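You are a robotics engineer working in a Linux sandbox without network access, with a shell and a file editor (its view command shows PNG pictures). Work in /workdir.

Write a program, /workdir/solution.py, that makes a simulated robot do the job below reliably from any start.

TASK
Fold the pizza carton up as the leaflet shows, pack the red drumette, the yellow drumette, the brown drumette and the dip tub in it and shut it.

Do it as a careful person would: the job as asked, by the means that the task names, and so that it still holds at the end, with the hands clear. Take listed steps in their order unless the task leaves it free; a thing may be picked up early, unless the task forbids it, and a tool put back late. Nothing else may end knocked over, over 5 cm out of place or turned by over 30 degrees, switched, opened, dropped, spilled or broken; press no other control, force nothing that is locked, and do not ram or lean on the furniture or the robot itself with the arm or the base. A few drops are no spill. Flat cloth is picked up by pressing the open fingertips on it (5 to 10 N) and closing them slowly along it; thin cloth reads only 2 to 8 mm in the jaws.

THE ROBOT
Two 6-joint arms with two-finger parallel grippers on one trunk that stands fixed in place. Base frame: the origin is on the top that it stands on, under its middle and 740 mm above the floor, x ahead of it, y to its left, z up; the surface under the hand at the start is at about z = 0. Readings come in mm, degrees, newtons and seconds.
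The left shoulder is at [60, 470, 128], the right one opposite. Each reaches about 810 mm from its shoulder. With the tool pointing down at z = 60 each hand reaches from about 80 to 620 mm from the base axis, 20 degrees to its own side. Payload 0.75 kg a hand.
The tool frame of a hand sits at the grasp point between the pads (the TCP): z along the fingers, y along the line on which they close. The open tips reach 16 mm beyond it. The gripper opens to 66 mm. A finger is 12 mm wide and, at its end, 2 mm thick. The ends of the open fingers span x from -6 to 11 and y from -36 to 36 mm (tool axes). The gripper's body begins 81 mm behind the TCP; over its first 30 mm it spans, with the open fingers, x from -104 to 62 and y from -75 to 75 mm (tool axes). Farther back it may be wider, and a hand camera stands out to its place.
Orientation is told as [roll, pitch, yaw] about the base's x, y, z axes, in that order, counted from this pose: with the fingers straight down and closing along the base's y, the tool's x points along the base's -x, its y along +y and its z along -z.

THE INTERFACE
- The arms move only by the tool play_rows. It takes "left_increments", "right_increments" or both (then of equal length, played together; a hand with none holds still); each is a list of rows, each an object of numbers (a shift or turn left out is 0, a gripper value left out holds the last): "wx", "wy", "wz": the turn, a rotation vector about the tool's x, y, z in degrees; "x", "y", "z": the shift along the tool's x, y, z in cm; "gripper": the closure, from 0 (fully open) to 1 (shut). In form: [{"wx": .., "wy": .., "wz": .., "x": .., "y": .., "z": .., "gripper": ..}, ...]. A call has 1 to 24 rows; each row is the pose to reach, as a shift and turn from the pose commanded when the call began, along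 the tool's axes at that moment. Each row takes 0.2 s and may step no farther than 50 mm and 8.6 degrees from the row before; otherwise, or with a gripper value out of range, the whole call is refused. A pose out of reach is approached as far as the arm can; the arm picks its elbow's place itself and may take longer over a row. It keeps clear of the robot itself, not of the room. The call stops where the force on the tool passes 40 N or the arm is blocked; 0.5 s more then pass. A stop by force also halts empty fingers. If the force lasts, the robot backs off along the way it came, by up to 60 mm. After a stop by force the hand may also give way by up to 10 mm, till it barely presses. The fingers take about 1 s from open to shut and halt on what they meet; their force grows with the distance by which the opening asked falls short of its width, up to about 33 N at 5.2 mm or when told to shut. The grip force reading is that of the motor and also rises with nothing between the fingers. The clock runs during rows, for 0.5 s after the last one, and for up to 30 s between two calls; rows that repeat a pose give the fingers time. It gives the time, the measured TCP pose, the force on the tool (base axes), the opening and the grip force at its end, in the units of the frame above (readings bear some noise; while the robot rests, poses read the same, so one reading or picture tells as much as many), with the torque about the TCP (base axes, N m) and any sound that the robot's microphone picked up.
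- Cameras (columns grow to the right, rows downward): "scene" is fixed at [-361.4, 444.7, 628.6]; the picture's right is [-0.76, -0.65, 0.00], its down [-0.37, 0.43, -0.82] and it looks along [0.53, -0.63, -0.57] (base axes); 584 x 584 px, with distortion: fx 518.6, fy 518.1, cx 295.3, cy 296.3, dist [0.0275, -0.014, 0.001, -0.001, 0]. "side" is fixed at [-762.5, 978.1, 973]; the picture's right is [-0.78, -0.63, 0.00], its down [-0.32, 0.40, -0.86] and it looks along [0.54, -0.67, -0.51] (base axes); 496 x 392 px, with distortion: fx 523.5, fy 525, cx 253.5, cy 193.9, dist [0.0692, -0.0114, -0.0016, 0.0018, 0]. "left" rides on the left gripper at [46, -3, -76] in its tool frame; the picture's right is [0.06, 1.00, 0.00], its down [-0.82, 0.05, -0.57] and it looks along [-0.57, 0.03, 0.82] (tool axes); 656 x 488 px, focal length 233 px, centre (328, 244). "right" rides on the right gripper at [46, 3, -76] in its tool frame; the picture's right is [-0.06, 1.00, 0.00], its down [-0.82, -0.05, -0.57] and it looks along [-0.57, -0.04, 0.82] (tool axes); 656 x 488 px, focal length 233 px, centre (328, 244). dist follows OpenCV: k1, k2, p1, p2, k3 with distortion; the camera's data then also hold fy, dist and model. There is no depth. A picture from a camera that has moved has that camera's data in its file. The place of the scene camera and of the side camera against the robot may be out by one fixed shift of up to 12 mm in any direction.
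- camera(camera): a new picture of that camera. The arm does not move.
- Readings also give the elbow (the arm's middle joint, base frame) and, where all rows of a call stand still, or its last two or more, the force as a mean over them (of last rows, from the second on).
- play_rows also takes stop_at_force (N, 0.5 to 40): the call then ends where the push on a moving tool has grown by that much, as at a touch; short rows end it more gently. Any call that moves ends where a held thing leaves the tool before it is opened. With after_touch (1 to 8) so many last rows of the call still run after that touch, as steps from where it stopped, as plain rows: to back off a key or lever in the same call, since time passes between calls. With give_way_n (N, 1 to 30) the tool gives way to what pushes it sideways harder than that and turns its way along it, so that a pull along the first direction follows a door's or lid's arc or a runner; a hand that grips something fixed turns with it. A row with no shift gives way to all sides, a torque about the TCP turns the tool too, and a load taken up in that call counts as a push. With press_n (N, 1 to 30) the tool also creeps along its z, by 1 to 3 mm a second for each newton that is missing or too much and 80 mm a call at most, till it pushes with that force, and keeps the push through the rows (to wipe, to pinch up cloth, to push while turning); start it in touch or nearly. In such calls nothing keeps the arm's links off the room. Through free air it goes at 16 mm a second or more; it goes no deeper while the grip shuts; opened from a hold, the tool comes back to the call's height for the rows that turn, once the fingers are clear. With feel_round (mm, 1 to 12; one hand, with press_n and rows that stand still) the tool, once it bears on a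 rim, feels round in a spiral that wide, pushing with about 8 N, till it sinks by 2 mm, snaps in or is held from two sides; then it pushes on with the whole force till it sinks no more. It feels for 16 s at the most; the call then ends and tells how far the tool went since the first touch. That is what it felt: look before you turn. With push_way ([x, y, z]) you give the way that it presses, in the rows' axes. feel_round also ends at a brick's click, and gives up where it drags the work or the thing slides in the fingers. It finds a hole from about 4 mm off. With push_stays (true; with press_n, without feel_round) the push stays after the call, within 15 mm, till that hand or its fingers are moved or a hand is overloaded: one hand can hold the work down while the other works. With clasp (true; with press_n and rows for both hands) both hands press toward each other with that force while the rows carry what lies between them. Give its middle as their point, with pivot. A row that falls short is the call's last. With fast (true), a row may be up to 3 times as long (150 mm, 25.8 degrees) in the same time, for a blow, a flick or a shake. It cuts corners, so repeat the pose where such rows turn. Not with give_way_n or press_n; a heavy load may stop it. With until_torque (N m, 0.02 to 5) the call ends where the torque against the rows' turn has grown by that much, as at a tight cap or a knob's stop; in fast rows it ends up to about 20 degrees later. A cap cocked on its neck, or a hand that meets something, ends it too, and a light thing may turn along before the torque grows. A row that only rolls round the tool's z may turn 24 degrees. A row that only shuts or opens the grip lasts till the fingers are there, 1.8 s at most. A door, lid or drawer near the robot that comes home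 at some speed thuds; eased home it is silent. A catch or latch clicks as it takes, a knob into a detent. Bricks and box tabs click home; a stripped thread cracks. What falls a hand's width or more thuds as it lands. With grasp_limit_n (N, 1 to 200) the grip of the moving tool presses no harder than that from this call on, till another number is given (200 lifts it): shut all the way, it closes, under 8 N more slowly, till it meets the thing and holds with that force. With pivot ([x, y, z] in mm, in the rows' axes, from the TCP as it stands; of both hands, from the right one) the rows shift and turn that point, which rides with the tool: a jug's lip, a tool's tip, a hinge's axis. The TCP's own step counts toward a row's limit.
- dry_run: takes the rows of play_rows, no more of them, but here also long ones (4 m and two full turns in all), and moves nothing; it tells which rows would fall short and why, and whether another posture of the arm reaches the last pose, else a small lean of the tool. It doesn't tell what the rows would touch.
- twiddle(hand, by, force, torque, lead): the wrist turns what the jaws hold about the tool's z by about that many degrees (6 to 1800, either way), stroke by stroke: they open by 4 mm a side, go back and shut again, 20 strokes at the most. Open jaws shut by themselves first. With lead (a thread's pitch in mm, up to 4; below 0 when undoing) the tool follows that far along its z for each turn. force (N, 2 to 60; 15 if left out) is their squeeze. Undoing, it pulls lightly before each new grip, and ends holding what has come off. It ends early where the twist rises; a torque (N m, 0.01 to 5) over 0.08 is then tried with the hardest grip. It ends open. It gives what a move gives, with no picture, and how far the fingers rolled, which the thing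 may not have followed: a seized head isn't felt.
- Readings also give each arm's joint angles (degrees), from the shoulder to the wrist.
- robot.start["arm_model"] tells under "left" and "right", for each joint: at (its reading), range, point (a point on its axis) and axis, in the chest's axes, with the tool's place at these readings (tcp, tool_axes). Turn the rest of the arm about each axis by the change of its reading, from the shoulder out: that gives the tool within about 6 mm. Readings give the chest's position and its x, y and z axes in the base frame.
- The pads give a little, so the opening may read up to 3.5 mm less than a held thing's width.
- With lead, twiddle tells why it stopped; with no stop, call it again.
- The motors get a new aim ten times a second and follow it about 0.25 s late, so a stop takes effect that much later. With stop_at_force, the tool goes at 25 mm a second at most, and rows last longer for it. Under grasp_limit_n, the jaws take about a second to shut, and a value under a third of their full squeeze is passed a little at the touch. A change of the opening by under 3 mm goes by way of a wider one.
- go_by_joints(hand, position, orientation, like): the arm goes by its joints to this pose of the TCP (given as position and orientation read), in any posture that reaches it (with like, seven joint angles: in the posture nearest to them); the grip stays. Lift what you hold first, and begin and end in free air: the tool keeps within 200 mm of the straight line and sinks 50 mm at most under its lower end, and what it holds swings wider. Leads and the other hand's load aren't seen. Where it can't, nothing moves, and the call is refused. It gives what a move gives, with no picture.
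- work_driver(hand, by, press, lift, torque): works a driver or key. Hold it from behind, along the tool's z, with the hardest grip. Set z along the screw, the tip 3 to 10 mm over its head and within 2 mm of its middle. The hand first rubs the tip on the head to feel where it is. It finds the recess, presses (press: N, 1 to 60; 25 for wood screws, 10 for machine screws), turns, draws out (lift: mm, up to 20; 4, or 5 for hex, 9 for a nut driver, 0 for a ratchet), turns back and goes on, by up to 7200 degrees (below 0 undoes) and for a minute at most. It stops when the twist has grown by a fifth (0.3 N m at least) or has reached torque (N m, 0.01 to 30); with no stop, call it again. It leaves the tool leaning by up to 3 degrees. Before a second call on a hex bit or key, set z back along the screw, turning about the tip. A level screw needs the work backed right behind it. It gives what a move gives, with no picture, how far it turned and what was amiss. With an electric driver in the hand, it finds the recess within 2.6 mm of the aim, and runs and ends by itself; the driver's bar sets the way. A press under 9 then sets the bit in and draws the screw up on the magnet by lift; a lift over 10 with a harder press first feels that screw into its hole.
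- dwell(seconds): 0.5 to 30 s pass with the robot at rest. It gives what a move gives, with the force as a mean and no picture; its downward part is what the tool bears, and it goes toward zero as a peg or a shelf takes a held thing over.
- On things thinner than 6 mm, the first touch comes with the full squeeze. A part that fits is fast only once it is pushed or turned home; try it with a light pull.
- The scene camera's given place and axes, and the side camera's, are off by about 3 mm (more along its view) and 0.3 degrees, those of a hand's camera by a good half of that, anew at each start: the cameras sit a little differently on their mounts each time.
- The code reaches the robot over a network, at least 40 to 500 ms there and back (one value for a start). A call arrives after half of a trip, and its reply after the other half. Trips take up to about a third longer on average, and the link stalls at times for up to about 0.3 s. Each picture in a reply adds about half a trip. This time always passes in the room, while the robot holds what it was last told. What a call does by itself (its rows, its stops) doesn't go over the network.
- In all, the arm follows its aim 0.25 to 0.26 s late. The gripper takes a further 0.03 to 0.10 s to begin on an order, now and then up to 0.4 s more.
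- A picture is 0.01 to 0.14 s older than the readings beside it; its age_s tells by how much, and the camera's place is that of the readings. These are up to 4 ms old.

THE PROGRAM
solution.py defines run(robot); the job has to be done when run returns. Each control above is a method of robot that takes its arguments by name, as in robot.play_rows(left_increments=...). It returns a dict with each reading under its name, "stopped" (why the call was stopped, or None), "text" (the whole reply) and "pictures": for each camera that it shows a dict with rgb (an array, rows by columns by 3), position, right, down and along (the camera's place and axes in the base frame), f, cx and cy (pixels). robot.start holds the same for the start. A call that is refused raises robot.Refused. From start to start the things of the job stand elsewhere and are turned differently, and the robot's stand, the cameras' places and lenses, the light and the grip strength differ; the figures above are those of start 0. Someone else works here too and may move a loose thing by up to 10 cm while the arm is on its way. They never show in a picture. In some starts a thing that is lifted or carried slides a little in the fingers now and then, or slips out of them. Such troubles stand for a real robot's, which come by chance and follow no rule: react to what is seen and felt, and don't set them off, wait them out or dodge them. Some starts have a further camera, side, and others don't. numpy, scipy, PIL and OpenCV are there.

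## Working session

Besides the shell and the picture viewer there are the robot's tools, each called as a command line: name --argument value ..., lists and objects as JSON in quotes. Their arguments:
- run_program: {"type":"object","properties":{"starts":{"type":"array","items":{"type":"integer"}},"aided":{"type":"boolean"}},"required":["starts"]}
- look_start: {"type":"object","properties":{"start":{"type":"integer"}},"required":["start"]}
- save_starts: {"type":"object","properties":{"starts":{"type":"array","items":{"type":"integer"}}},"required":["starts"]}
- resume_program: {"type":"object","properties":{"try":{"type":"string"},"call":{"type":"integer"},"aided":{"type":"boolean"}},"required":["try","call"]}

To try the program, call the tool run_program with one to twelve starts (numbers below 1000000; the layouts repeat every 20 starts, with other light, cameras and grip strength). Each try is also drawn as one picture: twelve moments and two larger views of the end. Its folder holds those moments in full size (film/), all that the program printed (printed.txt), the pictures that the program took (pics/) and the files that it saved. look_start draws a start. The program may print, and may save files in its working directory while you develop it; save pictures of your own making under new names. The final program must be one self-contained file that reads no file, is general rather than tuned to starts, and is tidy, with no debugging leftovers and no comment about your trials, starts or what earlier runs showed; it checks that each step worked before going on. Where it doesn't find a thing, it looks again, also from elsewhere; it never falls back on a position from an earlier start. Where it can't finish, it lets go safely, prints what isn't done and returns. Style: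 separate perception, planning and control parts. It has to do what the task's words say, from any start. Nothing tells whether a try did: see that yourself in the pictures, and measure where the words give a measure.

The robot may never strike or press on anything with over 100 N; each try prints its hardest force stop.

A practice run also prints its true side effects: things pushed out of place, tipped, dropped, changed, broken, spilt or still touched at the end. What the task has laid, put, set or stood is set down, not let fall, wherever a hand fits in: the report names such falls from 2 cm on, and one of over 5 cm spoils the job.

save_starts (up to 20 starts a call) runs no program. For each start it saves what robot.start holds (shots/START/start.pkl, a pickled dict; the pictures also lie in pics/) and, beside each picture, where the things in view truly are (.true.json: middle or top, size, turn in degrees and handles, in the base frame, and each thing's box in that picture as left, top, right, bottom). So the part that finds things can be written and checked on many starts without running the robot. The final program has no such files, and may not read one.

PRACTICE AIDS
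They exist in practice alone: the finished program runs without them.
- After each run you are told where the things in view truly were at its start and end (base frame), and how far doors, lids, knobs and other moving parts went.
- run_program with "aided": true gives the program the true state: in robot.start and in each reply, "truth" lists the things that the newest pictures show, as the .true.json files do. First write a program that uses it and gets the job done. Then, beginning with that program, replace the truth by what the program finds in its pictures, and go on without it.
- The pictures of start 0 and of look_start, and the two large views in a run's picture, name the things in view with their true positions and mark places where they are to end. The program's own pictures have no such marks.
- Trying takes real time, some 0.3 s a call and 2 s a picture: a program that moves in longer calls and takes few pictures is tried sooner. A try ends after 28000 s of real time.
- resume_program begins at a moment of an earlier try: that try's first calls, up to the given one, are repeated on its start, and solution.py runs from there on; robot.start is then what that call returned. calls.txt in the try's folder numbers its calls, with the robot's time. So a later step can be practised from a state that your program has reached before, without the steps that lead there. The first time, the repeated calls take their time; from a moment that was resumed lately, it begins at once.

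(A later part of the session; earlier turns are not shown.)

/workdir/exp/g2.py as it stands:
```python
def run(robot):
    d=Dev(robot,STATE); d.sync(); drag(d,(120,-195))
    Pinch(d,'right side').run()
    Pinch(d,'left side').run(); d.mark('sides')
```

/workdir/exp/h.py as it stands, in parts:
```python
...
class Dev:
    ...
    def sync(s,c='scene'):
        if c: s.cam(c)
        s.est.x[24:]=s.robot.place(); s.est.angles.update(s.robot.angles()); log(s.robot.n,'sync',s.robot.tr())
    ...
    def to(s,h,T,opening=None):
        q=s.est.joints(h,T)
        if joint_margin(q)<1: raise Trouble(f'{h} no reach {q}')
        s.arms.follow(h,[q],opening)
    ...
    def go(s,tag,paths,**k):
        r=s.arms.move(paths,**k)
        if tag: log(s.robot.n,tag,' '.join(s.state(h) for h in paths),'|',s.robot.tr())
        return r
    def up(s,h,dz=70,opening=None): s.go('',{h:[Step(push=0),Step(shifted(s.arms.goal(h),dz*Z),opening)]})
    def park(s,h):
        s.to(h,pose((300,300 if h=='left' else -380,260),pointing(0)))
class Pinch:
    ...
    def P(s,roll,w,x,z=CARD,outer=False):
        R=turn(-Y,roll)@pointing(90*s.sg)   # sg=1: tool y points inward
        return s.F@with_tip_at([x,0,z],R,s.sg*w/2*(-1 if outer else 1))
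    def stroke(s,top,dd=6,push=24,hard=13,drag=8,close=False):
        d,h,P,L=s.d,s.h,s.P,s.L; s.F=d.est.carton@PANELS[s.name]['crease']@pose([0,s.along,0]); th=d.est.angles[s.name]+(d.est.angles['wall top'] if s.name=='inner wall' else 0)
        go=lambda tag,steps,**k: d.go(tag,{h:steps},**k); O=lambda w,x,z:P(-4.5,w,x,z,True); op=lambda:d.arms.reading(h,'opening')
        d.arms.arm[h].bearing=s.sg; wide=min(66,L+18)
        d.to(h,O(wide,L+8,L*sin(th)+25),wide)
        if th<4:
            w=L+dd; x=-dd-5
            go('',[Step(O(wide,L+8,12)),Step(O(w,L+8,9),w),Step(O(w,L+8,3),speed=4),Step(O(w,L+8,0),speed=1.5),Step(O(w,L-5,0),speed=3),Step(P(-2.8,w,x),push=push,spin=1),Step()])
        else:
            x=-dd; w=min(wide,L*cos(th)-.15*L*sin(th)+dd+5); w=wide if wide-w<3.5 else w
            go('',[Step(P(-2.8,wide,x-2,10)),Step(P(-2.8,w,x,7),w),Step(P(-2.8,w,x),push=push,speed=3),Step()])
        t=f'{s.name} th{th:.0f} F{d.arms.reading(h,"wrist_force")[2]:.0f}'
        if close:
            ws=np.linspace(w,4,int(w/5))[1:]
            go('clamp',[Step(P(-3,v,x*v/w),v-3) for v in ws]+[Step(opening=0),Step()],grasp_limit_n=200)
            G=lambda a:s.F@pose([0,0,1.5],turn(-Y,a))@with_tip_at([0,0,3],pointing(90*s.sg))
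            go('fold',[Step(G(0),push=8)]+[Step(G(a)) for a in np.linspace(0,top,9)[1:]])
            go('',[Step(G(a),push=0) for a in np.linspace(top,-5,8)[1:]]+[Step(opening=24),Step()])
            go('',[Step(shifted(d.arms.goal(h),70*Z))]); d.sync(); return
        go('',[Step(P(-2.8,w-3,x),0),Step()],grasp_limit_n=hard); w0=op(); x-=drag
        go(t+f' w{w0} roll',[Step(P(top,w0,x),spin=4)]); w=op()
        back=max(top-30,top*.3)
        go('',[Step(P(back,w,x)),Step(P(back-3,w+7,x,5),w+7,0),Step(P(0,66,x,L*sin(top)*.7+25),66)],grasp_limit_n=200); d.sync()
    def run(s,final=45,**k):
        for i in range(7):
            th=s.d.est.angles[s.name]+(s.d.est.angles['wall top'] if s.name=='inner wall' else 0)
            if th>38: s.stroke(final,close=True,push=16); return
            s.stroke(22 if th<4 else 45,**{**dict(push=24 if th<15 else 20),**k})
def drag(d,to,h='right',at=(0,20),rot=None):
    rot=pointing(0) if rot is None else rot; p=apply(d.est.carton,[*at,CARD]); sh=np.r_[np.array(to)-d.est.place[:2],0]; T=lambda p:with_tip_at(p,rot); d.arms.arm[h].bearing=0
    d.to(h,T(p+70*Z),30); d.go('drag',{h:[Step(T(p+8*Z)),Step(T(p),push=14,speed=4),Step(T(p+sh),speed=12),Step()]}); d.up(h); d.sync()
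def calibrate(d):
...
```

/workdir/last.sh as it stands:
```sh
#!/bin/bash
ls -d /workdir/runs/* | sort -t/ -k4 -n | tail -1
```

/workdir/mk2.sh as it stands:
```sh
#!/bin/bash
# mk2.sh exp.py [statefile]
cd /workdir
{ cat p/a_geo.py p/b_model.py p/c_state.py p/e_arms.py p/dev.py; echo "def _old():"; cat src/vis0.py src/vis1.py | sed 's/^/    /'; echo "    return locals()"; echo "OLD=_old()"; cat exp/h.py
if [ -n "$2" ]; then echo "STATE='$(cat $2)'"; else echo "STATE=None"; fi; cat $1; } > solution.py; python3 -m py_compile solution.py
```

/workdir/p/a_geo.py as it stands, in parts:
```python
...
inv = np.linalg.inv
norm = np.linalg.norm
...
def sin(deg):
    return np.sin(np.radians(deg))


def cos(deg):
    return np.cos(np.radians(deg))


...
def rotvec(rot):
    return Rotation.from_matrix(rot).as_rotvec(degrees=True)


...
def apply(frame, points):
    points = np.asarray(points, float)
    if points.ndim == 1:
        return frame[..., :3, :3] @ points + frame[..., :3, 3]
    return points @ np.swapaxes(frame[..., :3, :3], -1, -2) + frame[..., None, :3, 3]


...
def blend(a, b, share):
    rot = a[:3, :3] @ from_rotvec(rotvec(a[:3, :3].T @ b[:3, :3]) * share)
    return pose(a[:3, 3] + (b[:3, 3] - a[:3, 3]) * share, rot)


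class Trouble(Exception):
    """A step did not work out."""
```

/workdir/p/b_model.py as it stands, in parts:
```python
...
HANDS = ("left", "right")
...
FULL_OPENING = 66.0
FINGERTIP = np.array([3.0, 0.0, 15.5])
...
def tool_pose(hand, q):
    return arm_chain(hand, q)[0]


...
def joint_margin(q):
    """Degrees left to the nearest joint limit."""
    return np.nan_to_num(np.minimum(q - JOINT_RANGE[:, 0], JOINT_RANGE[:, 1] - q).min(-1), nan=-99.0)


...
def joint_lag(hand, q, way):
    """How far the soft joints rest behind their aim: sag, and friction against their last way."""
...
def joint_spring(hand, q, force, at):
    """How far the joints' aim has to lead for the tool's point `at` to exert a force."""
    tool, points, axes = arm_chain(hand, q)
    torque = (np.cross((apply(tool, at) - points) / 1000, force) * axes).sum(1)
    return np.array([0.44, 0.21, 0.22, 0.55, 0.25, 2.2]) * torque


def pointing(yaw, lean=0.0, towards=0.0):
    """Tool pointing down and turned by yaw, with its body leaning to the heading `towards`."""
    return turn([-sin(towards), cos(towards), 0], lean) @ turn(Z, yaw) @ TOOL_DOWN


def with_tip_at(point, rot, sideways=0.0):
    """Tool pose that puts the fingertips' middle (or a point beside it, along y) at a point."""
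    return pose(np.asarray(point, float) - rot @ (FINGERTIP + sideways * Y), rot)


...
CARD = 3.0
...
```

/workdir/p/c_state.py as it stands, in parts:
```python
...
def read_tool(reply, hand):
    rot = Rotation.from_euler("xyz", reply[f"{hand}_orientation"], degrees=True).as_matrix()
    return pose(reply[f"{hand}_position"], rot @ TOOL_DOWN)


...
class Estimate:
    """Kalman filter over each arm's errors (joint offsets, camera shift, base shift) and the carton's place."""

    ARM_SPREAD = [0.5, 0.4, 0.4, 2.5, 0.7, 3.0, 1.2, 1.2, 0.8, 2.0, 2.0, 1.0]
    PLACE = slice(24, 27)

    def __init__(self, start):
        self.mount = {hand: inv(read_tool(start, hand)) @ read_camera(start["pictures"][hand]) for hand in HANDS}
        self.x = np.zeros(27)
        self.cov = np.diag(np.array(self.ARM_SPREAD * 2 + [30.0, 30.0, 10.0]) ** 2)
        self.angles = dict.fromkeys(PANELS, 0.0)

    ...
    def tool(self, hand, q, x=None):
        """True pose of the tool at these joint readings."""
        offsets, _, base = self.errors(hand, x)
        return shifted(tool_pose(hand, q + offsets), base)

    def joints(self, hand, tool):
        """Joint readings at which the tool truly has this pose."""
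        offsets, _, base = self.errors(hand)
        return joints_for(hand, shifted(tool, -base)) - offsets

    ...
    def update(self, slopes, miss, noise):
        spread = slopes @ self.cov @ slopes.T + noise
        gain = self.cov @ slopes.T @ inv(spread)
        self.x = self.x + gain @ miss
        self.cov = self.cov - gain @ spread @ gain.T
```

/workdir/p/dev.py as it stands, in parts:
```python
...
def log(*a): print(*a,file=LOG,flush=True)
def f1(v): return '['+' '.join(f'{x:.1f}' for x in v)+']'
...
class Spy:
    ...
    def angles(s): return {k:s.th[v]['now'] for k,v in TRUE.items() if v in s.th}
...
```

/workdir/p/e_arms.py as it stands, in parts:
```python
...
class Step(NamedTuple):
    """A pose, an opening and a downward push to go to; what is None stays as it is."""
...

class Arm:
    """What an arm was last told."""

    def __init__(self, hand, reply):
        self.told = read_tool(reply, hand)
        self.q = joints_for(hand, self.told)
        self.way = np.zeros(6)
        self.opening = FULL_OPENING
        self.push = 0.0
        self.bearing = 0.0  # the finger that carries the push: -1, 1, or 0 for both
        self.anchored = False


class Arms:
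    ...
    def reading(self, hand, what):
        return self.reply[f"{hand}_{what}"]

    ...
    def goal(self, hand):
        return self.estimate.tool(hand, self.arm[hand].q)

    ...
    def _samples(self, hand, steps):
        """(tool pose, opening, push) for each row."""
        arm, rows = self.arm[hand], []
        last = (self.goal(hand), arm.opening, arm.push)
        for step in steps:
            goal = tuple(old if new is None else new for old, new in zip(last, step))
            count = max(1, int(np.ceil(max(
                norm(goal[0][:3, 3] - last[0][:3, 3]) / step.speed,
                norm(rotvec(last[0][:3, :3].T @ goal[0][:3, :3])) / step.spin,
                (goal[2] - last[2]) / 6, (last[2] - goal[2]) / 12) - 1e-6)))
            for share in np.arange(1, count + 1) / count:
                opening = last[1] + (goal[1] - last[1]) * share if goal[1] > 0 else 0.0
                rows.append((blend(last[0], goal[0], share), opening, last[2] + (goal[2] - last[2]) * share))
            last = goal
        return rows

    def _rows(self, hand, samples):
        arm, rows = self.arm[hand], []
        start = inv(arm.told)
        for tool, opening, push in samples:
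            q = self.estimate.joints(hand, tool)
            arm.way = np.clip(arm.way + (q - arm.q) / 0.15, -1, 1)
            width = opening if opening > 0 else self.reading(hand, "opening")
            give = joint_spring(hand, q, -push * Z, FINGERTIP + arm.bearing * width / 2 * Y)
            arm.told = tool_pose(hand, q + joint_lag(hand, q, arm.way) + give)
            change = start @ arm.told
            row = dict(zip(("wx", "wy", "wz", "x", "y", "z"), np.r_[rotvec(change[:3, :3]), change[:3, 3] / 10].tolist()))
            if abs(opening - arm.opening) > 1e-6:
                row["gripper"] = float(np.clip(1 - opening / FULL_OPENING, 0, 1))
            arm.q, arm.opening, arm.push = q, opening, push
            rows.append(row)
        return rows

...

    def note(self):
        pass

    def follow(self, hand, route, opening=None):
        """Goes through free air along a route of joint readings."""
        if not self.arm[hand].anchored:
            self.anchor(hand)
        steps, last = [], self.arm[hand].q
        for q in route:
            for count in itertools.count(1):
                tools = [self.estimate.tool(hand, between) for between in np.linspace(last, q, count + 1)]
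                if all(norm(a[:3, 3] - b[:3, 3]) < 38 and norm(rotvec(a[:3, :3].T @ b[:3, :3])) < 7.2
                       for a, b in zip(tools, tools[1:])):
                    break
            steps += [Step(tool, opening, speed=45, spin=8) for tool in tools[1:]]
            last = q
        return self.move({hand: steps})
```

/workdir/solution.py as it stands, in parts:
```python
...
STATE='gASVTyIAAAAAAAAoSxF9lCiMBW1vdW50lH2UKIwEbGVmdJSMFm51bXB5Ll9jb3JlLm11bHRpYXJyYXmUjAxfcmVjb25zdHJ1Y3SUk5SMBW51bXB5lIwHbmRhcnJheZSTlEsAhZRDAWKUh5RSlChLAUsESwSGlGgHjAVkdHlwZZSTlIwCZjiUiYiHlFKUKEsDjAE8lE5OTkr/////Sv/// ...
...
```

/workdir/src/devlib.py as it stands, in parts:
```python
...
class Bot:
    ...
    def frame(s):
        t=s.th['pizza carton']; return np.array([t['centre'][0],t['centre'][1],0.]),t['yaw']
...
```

```bash
cd /workdir && cat $(./last.sh)/log.txt
```

```text
18 sync C[135 -239 2] y179 
  ! 20 {'stopped': 'stopped in row 8 (right hand): the force on the tool passed its limit at 40 N (the readings are from after the'}
20 drag R[2 21 5] e[0 0 0] F[-1 -0 4] o29.7 g0 | C[135 -239 2] y179 
22 sync C[135 -240 2] y179 
right side margins {1: np.float64(8.030956549087819), -1: np.float64(36.16274963746048)}
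27 right side th0 F26 w52.9 roll R[96 2 11] e[-1 2 -2] F[-2 1 6] o28.1 g0 | C[138 -241 2] y180 
29 sync C[150 -240 2] y180 
33 right side th0 F25 w53.1 roll R[105 1 16] e[7 1 3] F[11 2 25] o51.4 g11 | C[154 -240 2] y181 RS29
35 sync C[156 -244 2] y179 RS7
  ! 37 {'stopped': 'stopped in row 7 (right hand): the force on the tool passed its limit at 51 N (the readings are from after the'}
39 right side th7 F5 w51.5 roll R[98 -3 25] e[2 -2 4] F[3 3 6] o38.2 g10 | C[168 -241 2] y178 RS54 RBE-4
41 sync C[189 -243 2] y177 RS18
  ! 44 {'stopped': 'stopped in row 8 (right hand): the force on the tool passed its limit at 44 N (the readings are from after the'}
46 right side th18 F6 w49.1 roll R[97 -3 26] e[2 -3 5] F[4 3 11] o32.5 g11 | C[197 -240 2] y176 RS73
  ! 47 {'stopped': 'stopped in row 6 (right hand): the force on the tool passed its limit at 43 N (the readings are from after the'}
48 sync C[200 -239 2] y176 RS53
  ! 52 {'stopped': 'stopped in row 2 (right hand): the force on the tool passed its limit at 43 N (the readings are from after the'}
52 clamp R[96 -0 5] e[0 0 0] F[-3 2 4] o19.6 g5 | C[205 -243 2] y176 RS59
  ! 53 {'stopped': 'stopped in row 8 (right hand): the held thing left the tool; the commanded pose is now the measured one'}
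53 fold R[95 0 9] e[0 0 0] F[-2 -1 8] o19.2 g1 | C[205 -243 2] y176 RS83
56 sync C[214 -245 2] y176 RS49
left side margins {1: np.float64(29.128252374606326), -1: np.float64(8.871830591272328)}
61 left side th0 F17 w54.0 roll R[-95 1 12] e[2 1 -1] F[-1 -4 16] o37.0 g0 | C[206 -244 2] y175 LS6 RS48
63 sync C[208 -245 2] y175 LS6 RS48
67 left side th6 F39 w52.9 roll R[-98 2 23] e[-2 2 1] F[-6 -3 19] o44.6 g10 | C[198 -246 2] y174 LS53 RS48
69 sync C[180 -248 2] y178 LS12 RS47
73 left side th12 F40 w51.4 roll R[-98 2 22] e[-2 2 1] F[-7 -4 19] o43.0 g11 | C[171 -249 2] y177 LS62 RS47
75 sync C[165 -251 2] y178 LS29 RS46
79 left side th29 F29 w44.1 roll R[-90 7 10] e[3 6 -8] F[-0 -1 4] o7.2 g4 | C[165 -255 2] y178 LS122 RS46
81 sync C[153 -252 2] y180 LS66 RS45
84 clamp R[-91 1 5] e[2 1 2] F[-2 -0 17] o1.7 g29 | C[152 -252 2] y180 LS86 RS45
85 fold R[-90 -1 7] e[-1 -1 3] F[-1 3 17] o2.2 g29 | C[152 -252 2] y180 LS127 RS45
88 sync C[146 -251 2] y182 LS68 RS45
MARK sides 88
```

```bash
cd /workdir && cat > exp/g3.py <<'E'
def run(robot):
    d=Dev(robot,STATE); d.sync()
    for h,at,rot in(('right',(0,20),pointing(0)),('right',(-60,-120),pointing(90)),('left',(0,-110),pointing(0,25,90))):
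        p=apply(d.est.carton,[*at,CARD]); T=lambda z:with_tip_at(p+z*Z,rot); d.to(h,T(40),0); arm=d.arms.arm[h]; out=[]
        d.go('',{h:[Step(T(15))]})
        for z in [9,6,3,1.5,0,-1.5,-3,-4.5,-6,-7.5,-9,-10.5,-12,-15,-18,-21,-24]+[None]:
            if z is None or (out and F>31): break
            q=d.est.joints(h,T(z)); C=tool_pose(h,q+joint_lag(h,q,np.zeros(6))); D=inv(arm.told)@C; arm.told=C; arm.q=q
            row=dict(zip(('wx','wy','wz','x','y','z'),np.r_[rotvec(D[:3,:3]),D[:3,3]/10].tolist()))
            d.arms.reply=d.robot.play_rows(**{h+'_increments':[row]}); F=d.arms.reading(h,'wrist_force')[2]; out.append(f'{z}:{apply(d.arms.tool(h),FINGERTIP)[2]:.1f}/{F:.0f}'); zl=z
        out.append('| up')
        for z in np.arange(zl+3,13,3):
            q=d.est.joints(h,T(z)); C=tool_pose(h,q+joint_lag(h,q,np.zeros(6))); D=inv(arm.told)@C; arm.told=C; arm.q=q
            row=dict(zip(('wx','wy','wz','x','y','z'),np.r_[rotvec(D[:3,:3]),D[:3,3]/10].tolist()))
            d.arms.reply=d.robot.play_rows(**{h+'_increments':[row]}); F=d.arms.reading(h,'wrist_force')[2]; out.append(f'{z}:{apply(d.arms.tool(h),FINGERTIP)[2]:.1f}/{F:.0f}')
        q=d.est.joints(h,T(0)); wz=np.sign(d.est.joints(h,T(-1))-q)
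        log(h,at,'lead mm',f1((tool_pose(h,q+joint_lag(h,q,wz))-tool_pose(h,q+joint_lag(h,q,0*wz)))[:3,3]),'10N',f1((tool_pose(h,q+joint_spring(h,q,-10*Z,FINGERTIP))-tool_pose(h,q))[:3,3]),' '.join(out))
        d.up(h); d.park(h)
E
./mk2.sh exp/g3.py runs/036_start3/state_cal.txt
```

```text
(no output)
```

resume_program --try "036_start3" --call 17

```text
start 3: the program crashed; ended at 34 s after 1 calls; force stops 0; side effects: none; picture: runs/038_start3/film.png
truly, at the start (base frame, mm): pizza carton middle [135.0, -239.0, 2.0], turned 179.0 degrees; red drumette middle [171.0, 93.0, 18.0], turned 101.0 degrees; pizza carton inside top [135.0, -241.0, 3.0], turned 179.0 degrees; yellow drumette middle [231.0, 108.0, 19.0], turned -77.0 degrees; brown drumette middle [290.0, 124.0, 18.0], turned 109.0 degrees; dip tub middle [333.0, -114.0, 17.0], turned -118.0 degrees; oblong dish middle [231.0, 108.0, 6.0], turned 105.0 degrees; pizza carton left front ear middle [252.0, -128.0, 2.0], turned to -0.0 degrees (shut 90.0, open 0.0); pizza carton inner wall middle [137.0, -74.0, 2.0], turned to 0.0 degrees (shut 90.0, open 0.0); pizza carton wall top middle [136.0, -101.0, 2.0], turned to -0.0 degrees (shut 90.0, open 0.0); pizza carton front wall middle [136.0, -129.0, 2.0], turned to -0.0 degrees (shut 90.0, open 0.0); pizza carton left side middle [251.0, -240.0, 2.0], turned to 0.0 degrees (shut 90.0, open 0.0); leaflet middle [551.0, -169.0, 133.0], turned -110.0 degrees; pizza carton left back ear middle [249.0, -351.0, 2.0], turned to 0.0 degrees (shut 90.0, open 0.0); pizza carton right front ear middle [21.0, -126.0, 2.0], turned to -0.0 degrees (shut 90.0, open 0.0); pizza carton back wall middle [134.0, -350.0, 2.0], turned to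 -0.0 degrees (shut 90.0, open 0.0)
truly, at the end (base frame, mm): pizza carton middle [135.0, -239.0, 2.0], turned 179.0 degrees; red drumette middle [171.0, 93.0, 18.0], turned 101.0 degrees; pizza carton inside top [135.0, -241.0, 3.0], turned 179.0 degrees; yellow drumette middle [231.0, 108.0, 19.0], turned -77.0 degrees; brown drumette middle [290.0, 124.0, 18.0], turned 109.0 degrees; dip tub middle [333.0, -114.0, 17.0], turned -118.0 degrees; pizza carton left back ear middle [249.0, -351.0, 2.0], turned to 0.0 degrees (shut 90.0, open 0.0); pizza carton left lid wing middle [238.0, -460.0, 2.0], turned to 0.0 degrees (shut 90.0, open 0.0); pizza carton left side middle [251.0, -240.0, 2.0], turned to 0.0 degrees (shut 90.0, open 0.0); pizza carton back wall middle [134.0, -350.0, 2.0], turned to -0.0 degrees (shut 90.0, open 0.0); pizza carton lid middle [133.0, -456.0, 2.0], turned to 0.0 degrees (shut 90.0, open 0.0); oblong dish middle [231.0, 108.0, 6.0], turned 105.0 degrees; pizza carton lid flap middle [132.0, -557.0, 2.0], turned to 0.0 degrees (shut 90.0, open 0.0); pizza carton left front ear middle [252.0, -128.0, 2.0], turned to -0.0 degrees (shut 90.0, open 0.0); leaflet middle [551.0, -169.0, 133.0], turned -110.0 degrees; pizza carton right back ear middle [18.0, -349.0, 2.0], turned to 0.0 degrees (shut 90.0, open 0.0)
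truly, parts that move: pizza carton left front ear turns from 90 (shut) to 0 (open) degrees: -0 at the start, -0 to -0 on the way, -0 at the end; pizza carton inner wall turns from 90 (shut) to 0 (open) degrees: 0 at the start, 0 to 0 on the way, 0 at the end; pizza carton wall top turns from 90 (shut) to 0 (open) degrees: -0 at the start, -0 to -0 on the way, -0 at the end; pizza carton front wall turns from 90 (shut) to 0 (open) degrees: -0 at the start, -0 to -0 on the way, -0 at the end; pizza carton left side turns from 90 (shut) to 0 (open) degrees: 0 at the start, 0 to 0 on the way, 0 at the end; pizza carton left back ear turns from 90 (shut) to 0 (open) degrees: 0 at the start, 0 to 0 on the way, 0 at the end; pizza carton right front ear turns from 90 (shut) to 0 (open) degrees: -0 at the start, -0 to -0 on the way, -0 at the end; pizza carton back wall turns from 90 (shut) to 0 (open) degrees: -0 at the start, -0 to -0 on the way, -0 at the end
Traceback (most recent call last):
  File "solution.py", line 727, in run
    d=Dev(robot,STATE); d.sync()
                        ~~~~~~^^
  File "solution.py", line 654, in sync
    s.est.x[24:]=s.robot.place(); s.est.angles.update(s.robot.angles()); log(s.robot.n,'sync',s.robot.tr())
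                 ~~~~~~~~~~~~~^^
  File "solution.py", line 474, in place
    t=s.th['pizza carton']; p=np.array([*t['centre'][:2],t['yaw']],float)
      ~~~~^^^^^^^^^^^^^^^^
KeyError: 'pizza carton'
```

```bash
cd /workdir && cat $(./last.sh)/log.txt
```

```text
(no output)
```

resume_program --try "036_start3" --call 17 --aided true

```text
start 3: the program crashed; ended at 122 s after 93 calls; force stops 1, the hardest at 43 N; side effects: none; picture: runs/039_start3/film.png
truly, at the start (base frame, mm): pizza carton middle [135.0, -239.0, 2.0], turned 179.0 degrees; red drumette middle [171.0, 93.0, 18.0], turned 101.0 degrees; pizza carton inside top [135.0, -241.0, 3.0], turned 179.0 degrees; yellow drumette middle [231.0, 108.0, 19.0], turned -77.0 degrees; brown drumette middle [290.0, 124.0, 18.0], turned 109.0 degrees; dip tub middle [333.0, -114.0, 17.0], turned -118.0 degrees; oblong dish middle [231.0, 108.0, 6.0], turned 105.0 degrees; pizza carton left front ear middle [252.0, -128.0, 2.0], turned to -0.0 degrees (shut 90.0, open 0.0); pizza carton inner wall middle [137.0, -74.0, 2.0], turned to 0.0 degrees (shut 90.0, open 0.0); pizza carton wall top middle [136.0, -101.0, 2.0], turned to -0.0 degrees (shut 90.0, open 0.0); pizza carton front wall middle [136.0, -129.0, 2.0], turned to -0.0 degrees (shut 90.0, open 0.0); pizza carton left side middle [251.0, -240.0, 2.0], turned to 0.0 degrees (shut 90.0, open 0.0); leaflet middle [551.0, -169.0, 133.0], turned -110.0 degrees; pizza carton left back ear middle [249.0, -351.0, 2.0], turned to 0.0 degrees (shut 90.0, open 0.0); pizza carton right front ear middle [21.0, -126.0, 2.0], turned to -0.0 degrees (shut 90.0, open 0.0); pizza carton back wall middle [134.0, -350.0, 2.0], turned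 to -0.0 degrees (shut 90.0, open 0.0)
truly, at the end (base frame, mm): pizza carton middle [134.0, -237.0, 2.0], turned 180.0 degrees; red drumette middle [171.0, 93.0, 18.0], turned 101.0 degrees; pizza carton inside top [134.0, -239.0, 3.0], turned 180.0 degrees; yellow drumette middle [231.0, 108.0, 19.0], turned -77.0 degrees; brown drumette middle [290.0, 124.0, 18.0], turned 109.0 degrees; dip tub middle [333.0, -114.0, 17.0], turned -118.0 degrees; pizza carton front wall middle [134.0, -126.0, 2.0], turned to -0.0 degrees (shut 90.0, open 0.0); pizza carton wall top middle [135.0, -99.0, 2.0], turned to 0.9 degrees (shut 90.0, open 0.0); pizza carton inner wall middle [135.0, -72.0, 2.0], turned to -0.0 degrees (shut 90.0, open 0.0); pizza carton left front ear middle [250.0, -125.0, 2.0], turned to 0.0 degrees (shut 90.0, open 0.0); pizza carton right front ear middle [19.0, -124.0, 2.0], turned to 0.0 degrees (shut 90.0, open 0.0); pizza carton left side middle [249.0, -238.0, 2.0], turned to 0.1 degrees (shut 90.0, open 0.0); pizza carton right side middle [18.0, -236.0, 2.0], turned to 0.1 degrees (shut 90.0, open 0.0); pizza carton back wall middle [133.0, -348.0, 2.0], turned to -0.0 degrees (shut 90.0, open 0.0); oblong dish middle [231.0, 108.0, 6.0], turned 105.0 degrees; pizza carton left back ear middle [248.0, -348.0, 2.0], turned to 0.1 degrees (shut 90.0, open 0.0)
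truly, parts that move: pizza carton left front ear turns from 90 (shut) to 0 (open) degrees: -0 at the start, -0 to -0 on the way, 0 at the end; pizza carton inner wall turns from 90 (shut) to 0 (open) degrees: 0 at the start, 0 to 0 on the way, -0 at the end; pizza carton wall top turns from 90 (shut) to 0 (open) degrees: -0 at the start, -0 to 0.9 on the way, 0.9 at the end; pizza carton front wall turns from 90 (shut) to 0 (open) degrees: -0 at the start, -0.2 to -0 on the way, -0 at the end; pizza carton left side turns from 90 (shut) to 0 (open) degrees: 0 at the start, 0 to 0.1 on the way, 0.1 at the end; pizza carton left back ear turns from 90 (shut) to 0 (open) degrees: 0 at the start, 0 to 0.1 on the way, 0.1 at the end; pizza carton right front ear turns from 90 (shut) to 0 (open) degrees: -0 at the start, -0 to -0 on the way, 0 at the end; pizza carton back wall turns from 90 (shut) to 0 (open) degrees: -0 at the start, -0 to 0.1 on the way, -0 at the end
Traceback (most recent call last):
  File "solution.py", line 743, in run
    d.up(h); d.park(h)
    ~~~~^^^
  File "solution.py", line 674, in up
    def up(s,h,dz=70,opening=None): s.go('',{h:[Step(push=0),Step(shifted(s.arms.goal(h),dz*Z),opening)]})
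                                    ~~~~^^^^^^^^^^^^^^^^^^^^^^^^^^^^^^^^^^^^^^^^^^^^^^^^^^^^^^^^^^^^^^^^^^
  File "solution.py", line 671, in go
    r=s.arms.move(paths,**k)
  File "solution.py", line 423, in move
    self.reply = self.robot.play_rows(**rows, **options)
                 ~~~~~~~~~~~~~~~~~~~~^^^^^^^^^^^^^^^^^^^
  File "solution.py", line 467, in call
    r=getattr(s.r,k)(**a); s.n+=1
Refused: row 2 steps farther than a row can; nothing moved
```

```bash
cd /workdir && cat $(./last.sh)/log.txt
```

```text
18 sync C[135 -239 2] y179 
  ! 30 {'stopped': 'stopped in row 1 (right hand): the force on the tool passed its limit at 43 N (the readings are from after the'}
right (0, 20) lead mm [-1.0 -2.9 -4.0] 10N [-1.4 -4.0 -3.5] 9:16.7/1 6:13.7/2 3:10.7/2 1.5:9.3/2 0:7.4/2 -1.5:6.5/1 -3:5.0/4 -4.5:4.9/20 -6:4.9/27 -7.5:5.1/-1 -9:5.1/4 -10.5:5.0/14 -12:4.9/20 -15:4.9/34 | up -12:4.9/23 -9:5.0/11 -6:5.1/-1 -3:5.1/-3 0:5.9/-4 3:8.8/-4 6:12.0/-4 9:15.5/-4 12:18.1/-4
right (-60, -120) lead mm [-1.2 -3.2 -7.9] 10N [-1.8 -4.7 -7.3] 9:28.2/2 6:27.2/2 3:24.2/2 1.5:23.2/3 0:20.7/3 -1.5:19.8/2 -3:18.9/2 -4.5:16.6/2 -6:15.6/2 -7.5:13.8/1 -9:11.9/2 -10.5:10.7/1 -12:9.4/2 -15:5.8/2 -18:5.5/12 -21:5.5/21 -24:5.4/28 | up -21:5.5/20 -18:5.5/14 -15:5.6/8 -12:5.7/2 -9:5.8/0 -6:5.9/-1 -3:6.0/-2 0:6.9/-2 3:7.4/-3 6:8.9/-3 9:12.6/-3 12:15.5/-4
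left (0, -110) lead mm [-0.8 3.6 -15.0] 10N [-1.1 7.6 -18.2] 9:14.1/1 6:14.2/2 3:13.7/2 1.5:12.9/1 0:12.4/1 -1.5:10.9/1 -3:9.7/2 -4.5:8.4/2 -6:6.8/2 -7.5:5.3/0 -9:4.8/2 -10.5:3.8/2 -12:3.7/4 -15:3.6/6 -18:3.8/8 -21:3.5/9 -24:3.5/13 | up -21:3.5/12 -18:3.6/8 -15:3.7/7 -12:3.6/7 -9:3.6/6 -6:3.4/4 -3:3.6/3 0:3.6/4 3:3.8/2 6:3.8/1 9:4.0/1 12:3.9/-2
```

```bash
cd /workdir && python3 - <<'E'
s=open('p/e_arms.py').read()
a=s.index('    def _rows('); b=s.index('    def note(')
s=s[:a]+'''    def _aims(self, hand, samples):
        """(pose to command, opening) for each row, from what the arm was last told on."""
        arm = self.arm[hand]
        aims = [(arm.told, arm.opening)]
        for tool, opening, push in samples:
            q = self.estimate.joints(hand, tool)
            arm.way = np.clip(arm.way + (q - arm.q) / 0.15, -1, 1)
            width = opening if opening > 0 else self.reading(hand, "opening")
            give = joint_spring(hand, q, -push * Z, FINGERTIP + arm.bearing * width / 2 * Y)
            arm.told = tool_pose(hand, q + joint_lag(hand, q, arm.way) + give)
            arm.q, arm.opening, arm.push = q, opening, push
            aims.append((arm.told, opening))
        return aims

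    @staticmethod
    def _rows(aims):
        rows = []
        for (_, before), (tool, opening) in zip(aims, aims[1:]):
            change = inv(aims[0][0]) @ tool
            row = dict(zip(("wx", "wy", "wz", "x", "y", "z"), np.r_[rotvec(change[:3, :3]), change[:3, 3] / 10].tolist()))
            if abs(opening - before) > 1e-6:
                row["gripper"] = float(np.clip(1 - opening / FULL_OPENING, 0, 1))
            rows.append(row)
        return rows

    def move(self, paths, **options):
        """Plays {hand: steps} together. Tells why it was stopped, or None."""
        samples = {hand: self._samples(hand, steps) for hand, steps in paths.items()}
        count = max(map(len, samples.values()))
        for hand, rows in samples.items():
            rows += rows[-1:] * (count - len(rows))
            if joint_margin(self.estimate.joints(hand, np.array([row[0] for row in rows]))).min() < 0.5:
                raise Trouble(f"the {hand} hand can't reach")
        aims = {hand: self._aims(hand, rows) for hand, rows in samples.items()}
        for i in range(count, 0, -1):
            parts = max(rows_between(rows[i - 1][0], rows[i][0], 48, 8.3) for rows in aims.values())
            for rows in aims.values():
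                rows[i:i] = [(blend(rows[i - 1][0], rows[i][0], k / parts), rows[i][1]) for k in range(1, parts)]
        for first in range(0, len(aims[next(iter(aims))]) - 1, 24):
            rows = {f"{hand}_increments": self._rows(aims[hand][first:first + 25]) for hand in paths}
            self.reply = self.robot.play_rows(**rows, **options)
            self.note()
            if self.reply["stopped"]:
                for hand in paths:
                    arm = self.arm[hand]
                    arm.told, arm.q, arm.push, arm.anchored = read_tool(self.reply, hand), self.joints(hand), 0.0, False
                return self.reply["stopped"]
        return None

    def fingertip(self, hand):
        """The tip that carries the push, in the tool's frame."""
        return FINGERTIP + self.arm[hand].bearing * self.reading(hand, "opening") / 2 * Y

    def land(self, hand, steps, level):
        """Ends these steps with a light touch on a surface at this height, and learns the arm's error from it."""
        for push in (5.0, 9.0, 13.0, 17.0, 21.0, 25.0):
            self.move({hand: steps + [Step(push=push), Step()]})
            if self.reading(hand, "wrist_force")[2] > 5.5:
                return self.estimate.touch(hand, self.joints(hand), self.fingertip(hand), level)
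            steps = []
        raise Trouble(f"the {hand} hand finds nothing to rest on")

'''+s[b:]
s=s.replace('''            count = max(1, int(np.ceil(max(
                norm(goal[0][:3, 3] - last[0][:3, 3]) / step.speed,
                norm(rotvec(last[0][:3, :3].T @ goal[0][:3, :3])) / step.spin,
                (goal[2] - last[2]) / 6, (last[2] - goal[2]) / 12) - 1e-6)))
''','''            count = max(rows_between(last[0], goal[0], step.speed, step.spin),
                        int(np.ceil(max((goal[2] - last[2]) / 6, (last[2] - goal[2]) / 12))))
''')
s=s.replace('''                if all(norm(a[:3, 3] - b[:3, 3]) < 38 and norm(rotvec(a[:3, :3].T @ b[:3, :3])) < 7.2
                       for a, b in zip(tools, tools[1:])):
''','''                if all(rows_between(a, b, 38, 7.2) == 1 for a, b in zip(tools, tools[1:])):
''')
s=s.replace('''class Arm:
''','''def rows_between(a, b, speed, spin):
    """How many rows it takes from one pose to another."""
    way = max(norm(b[:3, 3] - a[:3, 3]) / speed, norm(rotvec(a[:3, :3].T @ b[:3, :3])) / spin)
    return max(1, int(np.ceil(way - 1e-6)))


class Arm:
''')
open('p/e_arms.py','w').write(s)
s=open('p/c_state.py').read()
s=s.replace('1.2, 1.2, 0.8, 2.0','1.2, 1.2, 1.5, 2.0').rstrip()+'''

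    def touch(self, hand, q, tip, level):
        """Takes in that a fingertip rests at this height. Tells by how much it was thought to be higher."""
        def height(x):
            return apply(self.tool(hand, q, x), tip)[2]
        slopes = np.array([[(height(self.x + 0.01 * way) - height(self.x)) / 0.01 for way in np.eye(len(self.x))]])
        miss = height(self.x) - level
        base_height = 12 * HANDS.index(hand) + 11
        self.cov[base_height, base_height] += 1.0
        self.update(slopes, np.array([-miss]), np.array([[0.04]]))
        return miss

'''
open('p/c_state.py','w').write(s)
s=open('exp/h.py').read()
a=s.index("        if th<4:\n"); b=s.index("        t=f'{s.name}")
s=s[:a]+'''        arm=d.arms.arm[h]
        if th<4:
            w=L+dd; x=-dd-5; arm.bearing=-s.sg; O=lambda w,x,z:P(-5,w,x,z,True)
            m=d.arms.land(h,[Step(O(wide,L+8,12)),Step(O(w,L+8,7),w),Step(O(w,L+8,0),speed=3)],0)
            zo=lambda:apply(d.arms.tool(h),FINGERTIP-s.sg*op()/2*Y)[2]
            go('',[Step(O(w,L-5,0),push=6,speed=3)]); z0=zo(); arm.bearing=s.sg; lean=-2.9; hs=[]
            for k in range(4):
                go('',[Step(P(lean,w,x),push=push,spin=1),Step()]); hov=zo()-z0; hs.append(hov)
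                if .12<hov<.7: break
                lean+=.7 if hov<=.12 else -(hov-.35)/w*57
            log(f'miss {m:.1f} z0 {z0:.1f} hover',f1(hs),f'lean {lean:.1f}')
        else:
            x=-dd; lean=-1.5; w=min(wide,L*cos(th)-.13*L*sin(th)+dd+5); w=wide if wide-w<3.5 else w
            m=d.arms.land(h,[Step(P(lean,wide,x-2,14)),Step(P(lean,w,x,9),w),Step(P(lean,w,x),speed=3)],CARD)
            go('',[Step(P(lean,w,x),push=push)]); log(f'miss {m:.1f}')
'''+s[b:]
s=s.replace("go('',[Step(P(-2.8,w-3,x),0),Step()],grasp_limit_n=hard)","go('',[Step(P(lean,w-3,x),0),Step()],grasp_limit_n=hard)")
a=s.index("        back=max(top-30"); b=s.index("    def run(s,final")
s=s[:a]+'''        go('',[Step(P(top,w+4,x,4),w+4,0),Step(P(top,66,x,12),66,speed=6),Step(P(top/2,66,x,75))],grasp_limit_n=200); d.sync()
'''+s[b:]
s=s.replace("d.go('drag',{h:[Step(T(p+8*Z)),Step(T(p),push=14,speed=4),Step(T(p+sh),speed=12),Step()]})","m=d.arms.land(h,[Step(T(p+8*Z)),Step(T(p),speed=3)],CARD); d.go(f'drag {m:.1f}',{h:[Step(T(p),push=10),Step(T(p+sh),speed=12),Step()]})")
s=s.replace("def run(s,final=45,","def run(s,final=53,").replace("push=24 if th<15 else 20","push=22 if th<15 else 18")
open('exp/h.py','w').write(s)
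E
./mk2.sh exp/g2.py runs/036_start3/state_cal.txt
```

```text
(no output)
```

resume_program --try "036_start3" --call 17 --aided true

```text
start 3: the program ran to its end; ended at 200 s after 99 calls; force stops 1, the hardest at 46 N; side effects: none; picture: runs/040_start3/film.png
truly, at the start (base frame, mm): pizza carton middle [135.0, -239.0, 2.0], turned 179.0 degrees; red drumette middle [171.0, 93.0, 18.0], turned 101.0 degrees; pizza carton inside top [135.0, -241.0, 3.0], turned 179.0 degrees; yellow drumette middle [231.0, 108.0, 19.0], turned -77.0 degrees; brown drumette middle [290.0, 124.0, 18.0], turned 109.0 degrees; dip tub middle [333.0, -114.0, 17.0], turned -118.0 degrees; oblong dish middle [231.0, 108.0, 6.0], turned 105.0 degrees; pizza carton left front ear middle [252.0, -128.0, 2.0], turned to -0.0 degrees (shut 90.0, open 0.0); pizza carton inner wall middle [137.0, -74.0, 2.0], turned to 0.0 degrees (shut 90.0, open 0.0); pizza carton wall top middle [136.0, -101.0, 2.0], turned to -0.0 degrees (shut 90.0, open 0.0); pizza carton front wall middle [136.0, -129.0, 2.0], turned to -0.0 degrees (shut 90.0, open 0.0); pizza carton left side middle [251.0, -240.0, 2.0], turned to 0.0 degrees (shut 90.0, open 0.0); leaflet middle [551.0, -169.0, 133.0], turned -110.0 degrees; pizza carton left back ear middle [249.0, -351.0, 2.0], turned to 0.0 degrees (shut 90.0, open 0.0); pizza carton right front ear middle [21.0, -126.0, 2.0], turned to -0.0 degrees (shut 90.0, open 0.0); pizza carton back wall middle [134.0, -350.0, 2.0], turned to -0.0 degrees (shut 90.0, open 0.0)
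truly, at the end (base frame, mm): pizza carton middle [171.0, -205.0, 2.0], turned -180.0 degrees; red drumette middle [171.0, 93.0, 18.0], turned 101.0 degrees; pizza carton inside top [171.0, -207.0, 3.0], turned -180.0 degrees; yellow drumette middle [231.0, 108.0, 19.0], turned -77.0 degrees; brown drumette middle [290.0, 124.0, 18.0], turned 109.0 degrees; dip tub middle [383.0, -107.0, 17.0], turned -102.0 degrees; pizza carton left side middle [269.0, -205.0, 25.0], turned to 72.1 degrees (shut 90.0, open 0.0); pizza carton left front ear middle [269.0, -92.0, 24.0], turned to 0.0 degrees (shut 90.0, open 0.0); pizza carton left back ear middle [270.0, -315.0, 24.0], turned to -0.4 degrees (shut 90.0, open 0.0); pizza carton front wall middle [170.0, -95.0, 2.0], turned to 0.1 degrees (shut 90.0, open 0.0); pizza carton back wall middle [171.0, -316.0, 2.0], turned to -0.0 degrees (shut 90.0, open 0.0); pizza carton wall top middle [170.0, -67.0, 2.0], turned to -0.1 degrees (shut 90.0, open 0.0); pizza carton right side middle [69.0, -206.0, 23.0], turned to 64.1 degrees (shut 90.0, open 0.0); pizza carton inner wall middle [170.0, -40.0, 2.0], turned to -0.0 degrees (shut 90.0, open 0.0); pizza carton right front ear middle [68.0, -93.0, 23.0], turned to 0.1 degrees (shut 90.0, open 0.0); pizza carton right back ear middle [69.0, -316.0, 23.0], turned to 0.1 degrees (shut 90.0, open 0.0)
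truly, parts that move: pizza carton left front ear turns from 90 (shut) to 0 (open) degrees: -0 at the start, -0 to 0.2 on the way, 0 at the end; pizza carton inner wall turns from 90 (shut) to 0 (open) degrees: 0 at the start, 0 to 0 on the way, -0 at the end; pizza carton wall top turns from 90 (shut) to 0 (open) degrees: -0 at the start, -0.1 to -0 on the way, -0.1 at the end; pizza carton front wall turns from 90 (shut) to 0 (open) degrees: -0 at the start, -0 to 0.3 on the way, 0.1 at the end; pizza carton left side turns from 90 (shut) to 0 (open) degrees: 0 at the start, 0 to 131.9 on the way, 72.1 at the end; pizza carton left back ear turns from 90 (shut) to 0 (open) degrees: 0 at the start, -0.4 to 0.3 on the way, -0.4 at the end; pizza carton right front ear turns from 90 (shut) to 0 (open) degrees: -0 at the start, -0 to 0.2 on the way, 0.1 at the end; pizza carton back wall turns from 90 (shut) to 0 (open) degrees: -0 at the start, -0.4 to 0.4 on the way, -0 at the end
```

```bash
cd /workdir && cat $(./last.sh)/log.txt
```

```text
18 sync C[135 -239 2] y179 
21 drag 1.9 R[15 -20 3] e[-1 3 0] F[-2 11 15] o29.0 g0 | C[122 -204 2] y180 
23 sync C[122 -202 2] y180 
right side margins {1: np.float64(8.676221930433712), -1: np.float64(37.9832339300354)}
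miss 1.1 z0 0.1 hover [0.2] lean -2.9
29 right side th0 F12 w53.9 roll R[96 4 9] e[-1 4 -5] F[-1 1 8] o30.2 g0 | C[126 -203 2] y181 
31 sync C[138 -201 2] y180 
miss -0.1 z0 0.4 hover [-0.2 0.5] lean -2.2
38 right side th0 F13 w53.8 roll R[96 4 8] e[-1 4 -5] F[-2 -0 6] o25.2 g0 | C[140 -202 2] y180 
40 sync C[156 -199 2] y179 
miss 0.2 z0 -0.1 hover [0.1 0.7] lean -2.2
47 right side th0 F14 w53.4 roll R[96 4 8] e[-1 3 -5] F[1 1 10] o29.4 g0 | C[159 -201 2] y180 
49 sync C[169 -199 2] y179 
miss -0.2 z0 -0.3 hover [0.4] lean -2.9
55 right side th0 F15 w53.4 roll R[98 4 8] e[1 4 -5] F[-1 1 4] o28.2 g0 | C[178 -201 2] y179 RS7
57 sync C[194 -197 2] y179 RS7
miss -0.5
62 right side th7 F32 w52.8 roll R[102 2 20] e[6 2 -2] F[6 1 13] o44.5 g11 | C[200 -197 2] y180 RS55
64 sync C[202 -198 2] y180 RS24
miss 0.2
69 right side th24 F19 w48.1 roll R[100 3 19] e[5 2 -1] F[6 3 13] o37.7 g11 | C[208 -198 2] y180 RS73
71 sync C[212 -198 2] y180 RS35
miss -0.3
76 right side th35 F22 w37.5 roll R[92 5 10] e[1 5 -6] F[2 2 2] o3.3 g12 | C[209 -201 4] y180 t1 RS127
78 sync C[223 -198 2] y179 RS65
left side margins {1: np.float64(31.99013337697879), -1: np.float64(9.770691473506588)}
miss -0.1 z0 0.1 hover [-0.0 0.6] lean -2.2
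85 left side th1 F13 w54.1 roll R[-91 5 7] e[6 5 -6] F[-0 -1 1] o16.5 g0 | C[216 -199 2] y178 LS5 RS65
87 sync C[206 -197 2] y179 LS5 RS65
miss -0.5
92 left side th5 F28 w52.8 roll R[-98 3 21] e[-2 3 -1] F[-6 -4 15] o44.2 g11 | C[197 -199 2] y178 LS49 RS64
94 sync C[195 -199 2] y178 LS20 RS64
miss 0.0
99 left side th20 F26 w49.9 roll R[-97 2 20] e[-2 2 -0] F[-5 -3 14] o39.7 g10 | C[186 -201 2] y177 LS69 RS64
101 sync C[184 -201 2] y178 LS33 RS64
miss -0.1
106 left side th33 F27 w39.2 roll R[-88 7 7] e[3 6 -9] F[-1 -1 2] o2.6 g13 | C[182 -207 3] y177 t1 LS127 RS64
108 sync C[173 -205 2] y179 LS66 RS64
miss 0.1
112 clamp R[-91 0 3] e[2 -0 0] F[-3 -6 11] o1.8 g29 | C[173 -205 2] y179 LS87 RS64
  ! 113 {'stopped': 'stopped in row 17 (right hand): the force on the tool passed its limit at 46 N (the readings are from after th'}
113 fold R[-89 -1 9] e[0 0 0] F[1 1 9] o3.6 g29 | C[172 -206 3] y179 t1 LS132 RS64
116 sync C[171 -205 2] y180 LS72 RS64
MARK sides 116
```

```bash
cd /workdir && python3 - <<'E'
s=open('p/e_arms.py').read()
s=s.replace('''    def note(self):''','''    def push_for(self, hand, force):
        """The push to ask for next, so that the hand comes to press with this force."""
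        return max(0.0, self.arm[hand].push + np.clip(0.6 * (force - self.reading(hand, "wrist_force")[2]), -9, 9))

    def bear(self, hand, force):
        """Presses down where the hand rests, with about this force."""
        for _ in range(6):
            if abs(self.reading(hand, "wrist_force")[2] - force) < 3:
                return
            self.move({hand: [Step(push=self.push_for(hand, force)), Step()]})

    def note(self):''')
open('p/e_arms.py','w').write(s)
s=open('exp/h.py').read()
s=s.replace("go('',[Step(P(lean,w,x),push=push,spin=1),Step()]); hov","go('',[Step(P(lean,w,x),push=max(arm.push,18),spin=1),Step()]); d.arms.bear(h,push); hov")
s=s.replace("go('',[Step(P(lean,w,x),push=push)]); log(f'miss {m:.1f}')","go('',[Step(P(lean,w,x),push=push*.55)]); d.arms.bear(h,push)")
a=s.index("w0=op(); x-=drag"); b=s.index("        go('',[Step(P(top,w+4,x,4)")
s=s[:a]+'''w=op(); n=int(np.ceil(top/12)); F=lambda:d.arms.reading(h,"wrist_force")[2]; t+=f' w{w} F{F():.0f}'
        for a in np.linspace(lean,top,n+1)[1:]:
            x-=drag/n; go('',[Step(P(a,w,x),push=d.arms.push_for(h,push),spin=4)]); w0=w; w=op(); t+=f" |{d.robot.angles()[s.name]:.0f} w{w} F{F():.0f}"
            if w<w0-9: top=a; break
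        log(t)
'''+s[b:]
s=s.replace("push=22 if th<15 else 18","push=26 if th<15 else 18").replace("if th>38:","if th>31:")
open('exp/h.py','w').write(s)
E
sed -i 's/drag(d,(120,-195))/drag(d,(95,-195))/' exp/g2.py; ./mk2.sh exp/g2.py runs/036_start3/state_cal.txt
```

```text
(no output)
```

resume_program --try "036_start3" --call 17 --aided true

```text
start 3: the program ran to its end; ended at 174 s after 89 calls; force stops 0; side effects: none; picture: runs/041_start3/film.png
truly, at the start (base frame, mm): pizza carton middle [135.0, -239.0, 2.0], turned 179.0 degrees; red drumette middle [171.0, 93.0, 18.0], turned 101.0 degrees; pizza carton inside top [135.0, -241.0, 3.0], turned 179.0 degrees; yellow drumette middle [231.0, 108.0, 19.0], turned -77.0 degrees; brown drumette middle [290.0, 124.0, 18.0], turned 109.0 degrees; dip tub middle [333.0, -114.0, 17.0], turned -118.0 degrees; oblong dish middle [231.0, 108.0, 6.0], turned 105.0 degrees; pizza carton left front ear middle [252.0, -128.0, 2.0], turned to -0.0 degrees (shut 90.0, open 0.0); pizza carton inner wall middle [137.0, -74.0, 2.0], turned to 0.0 degrees (shut 90.0, open 0.0); pizza carton wall top middle [136.0, -101.0, 2.0], turned to -0.0 degrees (shut 90.0, open 0.0); pizza carton front wall middle [136.0, -129.0, 2.0], turned to -0.0 degrees (shut 90.0, open 0.0); pizza carton left side middle [251.0, -240.0, 2.0], turned to 0.0 degrees (shut 90.0, open 0.0); leaflet middle [551.0, -169.0, 133.0], turned -110.0 degrees; pizza carton left back ear middle [249.0, -351.0, 2.0], turned to 0.0 degrees (shut 90.0, open 0.0); pizza carton right front ear middle [21.0, -126.0, 2.0], turned to -0.0 degrees (shut 90.0, open 0.0); pizza carton back wall middle [134.0, -350.0, 2.0], turned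 to -0.0 degrees (shut 90.0, open 0.0)
truly, at the end (base frame, mm): pizza carton middle [99.0, -214.0, 2.0], turned 180.0 degrees; red drumette middle [171.0, 93.0, 18.0], turned 101.0 degrees; pizza carton inside top [99.0, -215.0, 3.0], turned 180.0 degrees; yellow drumette middle [231.0, 108.0, 19.0], turned -77.0 degrees; brown drumette middle [290.0, 124.0, 18.0], turned 109.0 degrees; dip tub middle [333.0, -114.0, 17.0], turned -118.0 degrees; pizza carton left side middle [198.0, -214.0, 24.0], turned to 69.8 degrees (shut 90.0, open 0.0); pizza carton left front ear middle [199.0, -101.0, 24.0], turned to -0.0 degrees (shut 90.0, open 0.0); pizza carton left back ear middle [198.0, -324.0, 24.0], turned to -0.3 degrees (shut 90.0, open 0.0); pizza carton front wall middle [99.0, -103.0, 2.0], turned to 0.3 degrees (shut 90.0, open 0.0); pizza carton back wall middle [98.0, -324.0, 2.0], turned to -0.2 degrees (shut 90.0, open 0.0); pizza carton wall top middle [99.0, -76.0, 2.0], turned to -0.0 degrees (shut 90.0, open 0.0); pizza carton right side middle [-2.0, -213.0, 24.0], turned to 68.8 degrees (shut 90.0, open 0.0); pizza carton inner wall middle [99.0, -49.0, 2.0], turned to -0.0 degrees (shut 90.0, open 0.0); pizza carton right front ear middle [-1.0, -101.0, 24.0], turned to -0.1 degrees (shut 90.0, open 0.0); pizza carton right back ear middle [-2.0, -324.0, 24.0], turned to -0.2 degrees (shut 90.0, open 0.0)
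truly, parts that move: pizza carton left front ear turns from 90 (shut) to 0 (open) degrees: -0 at the start, -0 to 0.2 on the way, -0 at the end; pizza carton inner wall turns from 90 (shut) to 0 (open) degrees: 0 at the start, 0 to 0 on the way, -0 at the end; pizza carton wall top turns from 90 (shut) to 0 (open) degrees: -0 at the start, -0.1 to -0 on the way, -0 at the end; pizza carton front wall turns from 90 (shut) to 0 (open) degrees: -0 at the start, -0 to 0.4 on the way, 0.3 at the end; pizza carton left side turns from 90 (shut) to 0 (open) degrees: 0 at the start, 0 to 132.1 on the way, 69.8 at the end; pizza carton left back ear turns from 90 (shut) to 0 (open) degrees: 0 at the start, -0.3 to 0.2 on the way, -0.3 at the end; pizza carton right front ear turns from 90 (shut) to 0 (open) degrees: -0 at the start, -0.1 to 0.1 on the way, -0.1 at the end; pizza carton back wall turns from 90 (shut) to 0 (open) degrees: -0 at the start, -0.2 to 0.4 on the way, -0.2 at the end
```

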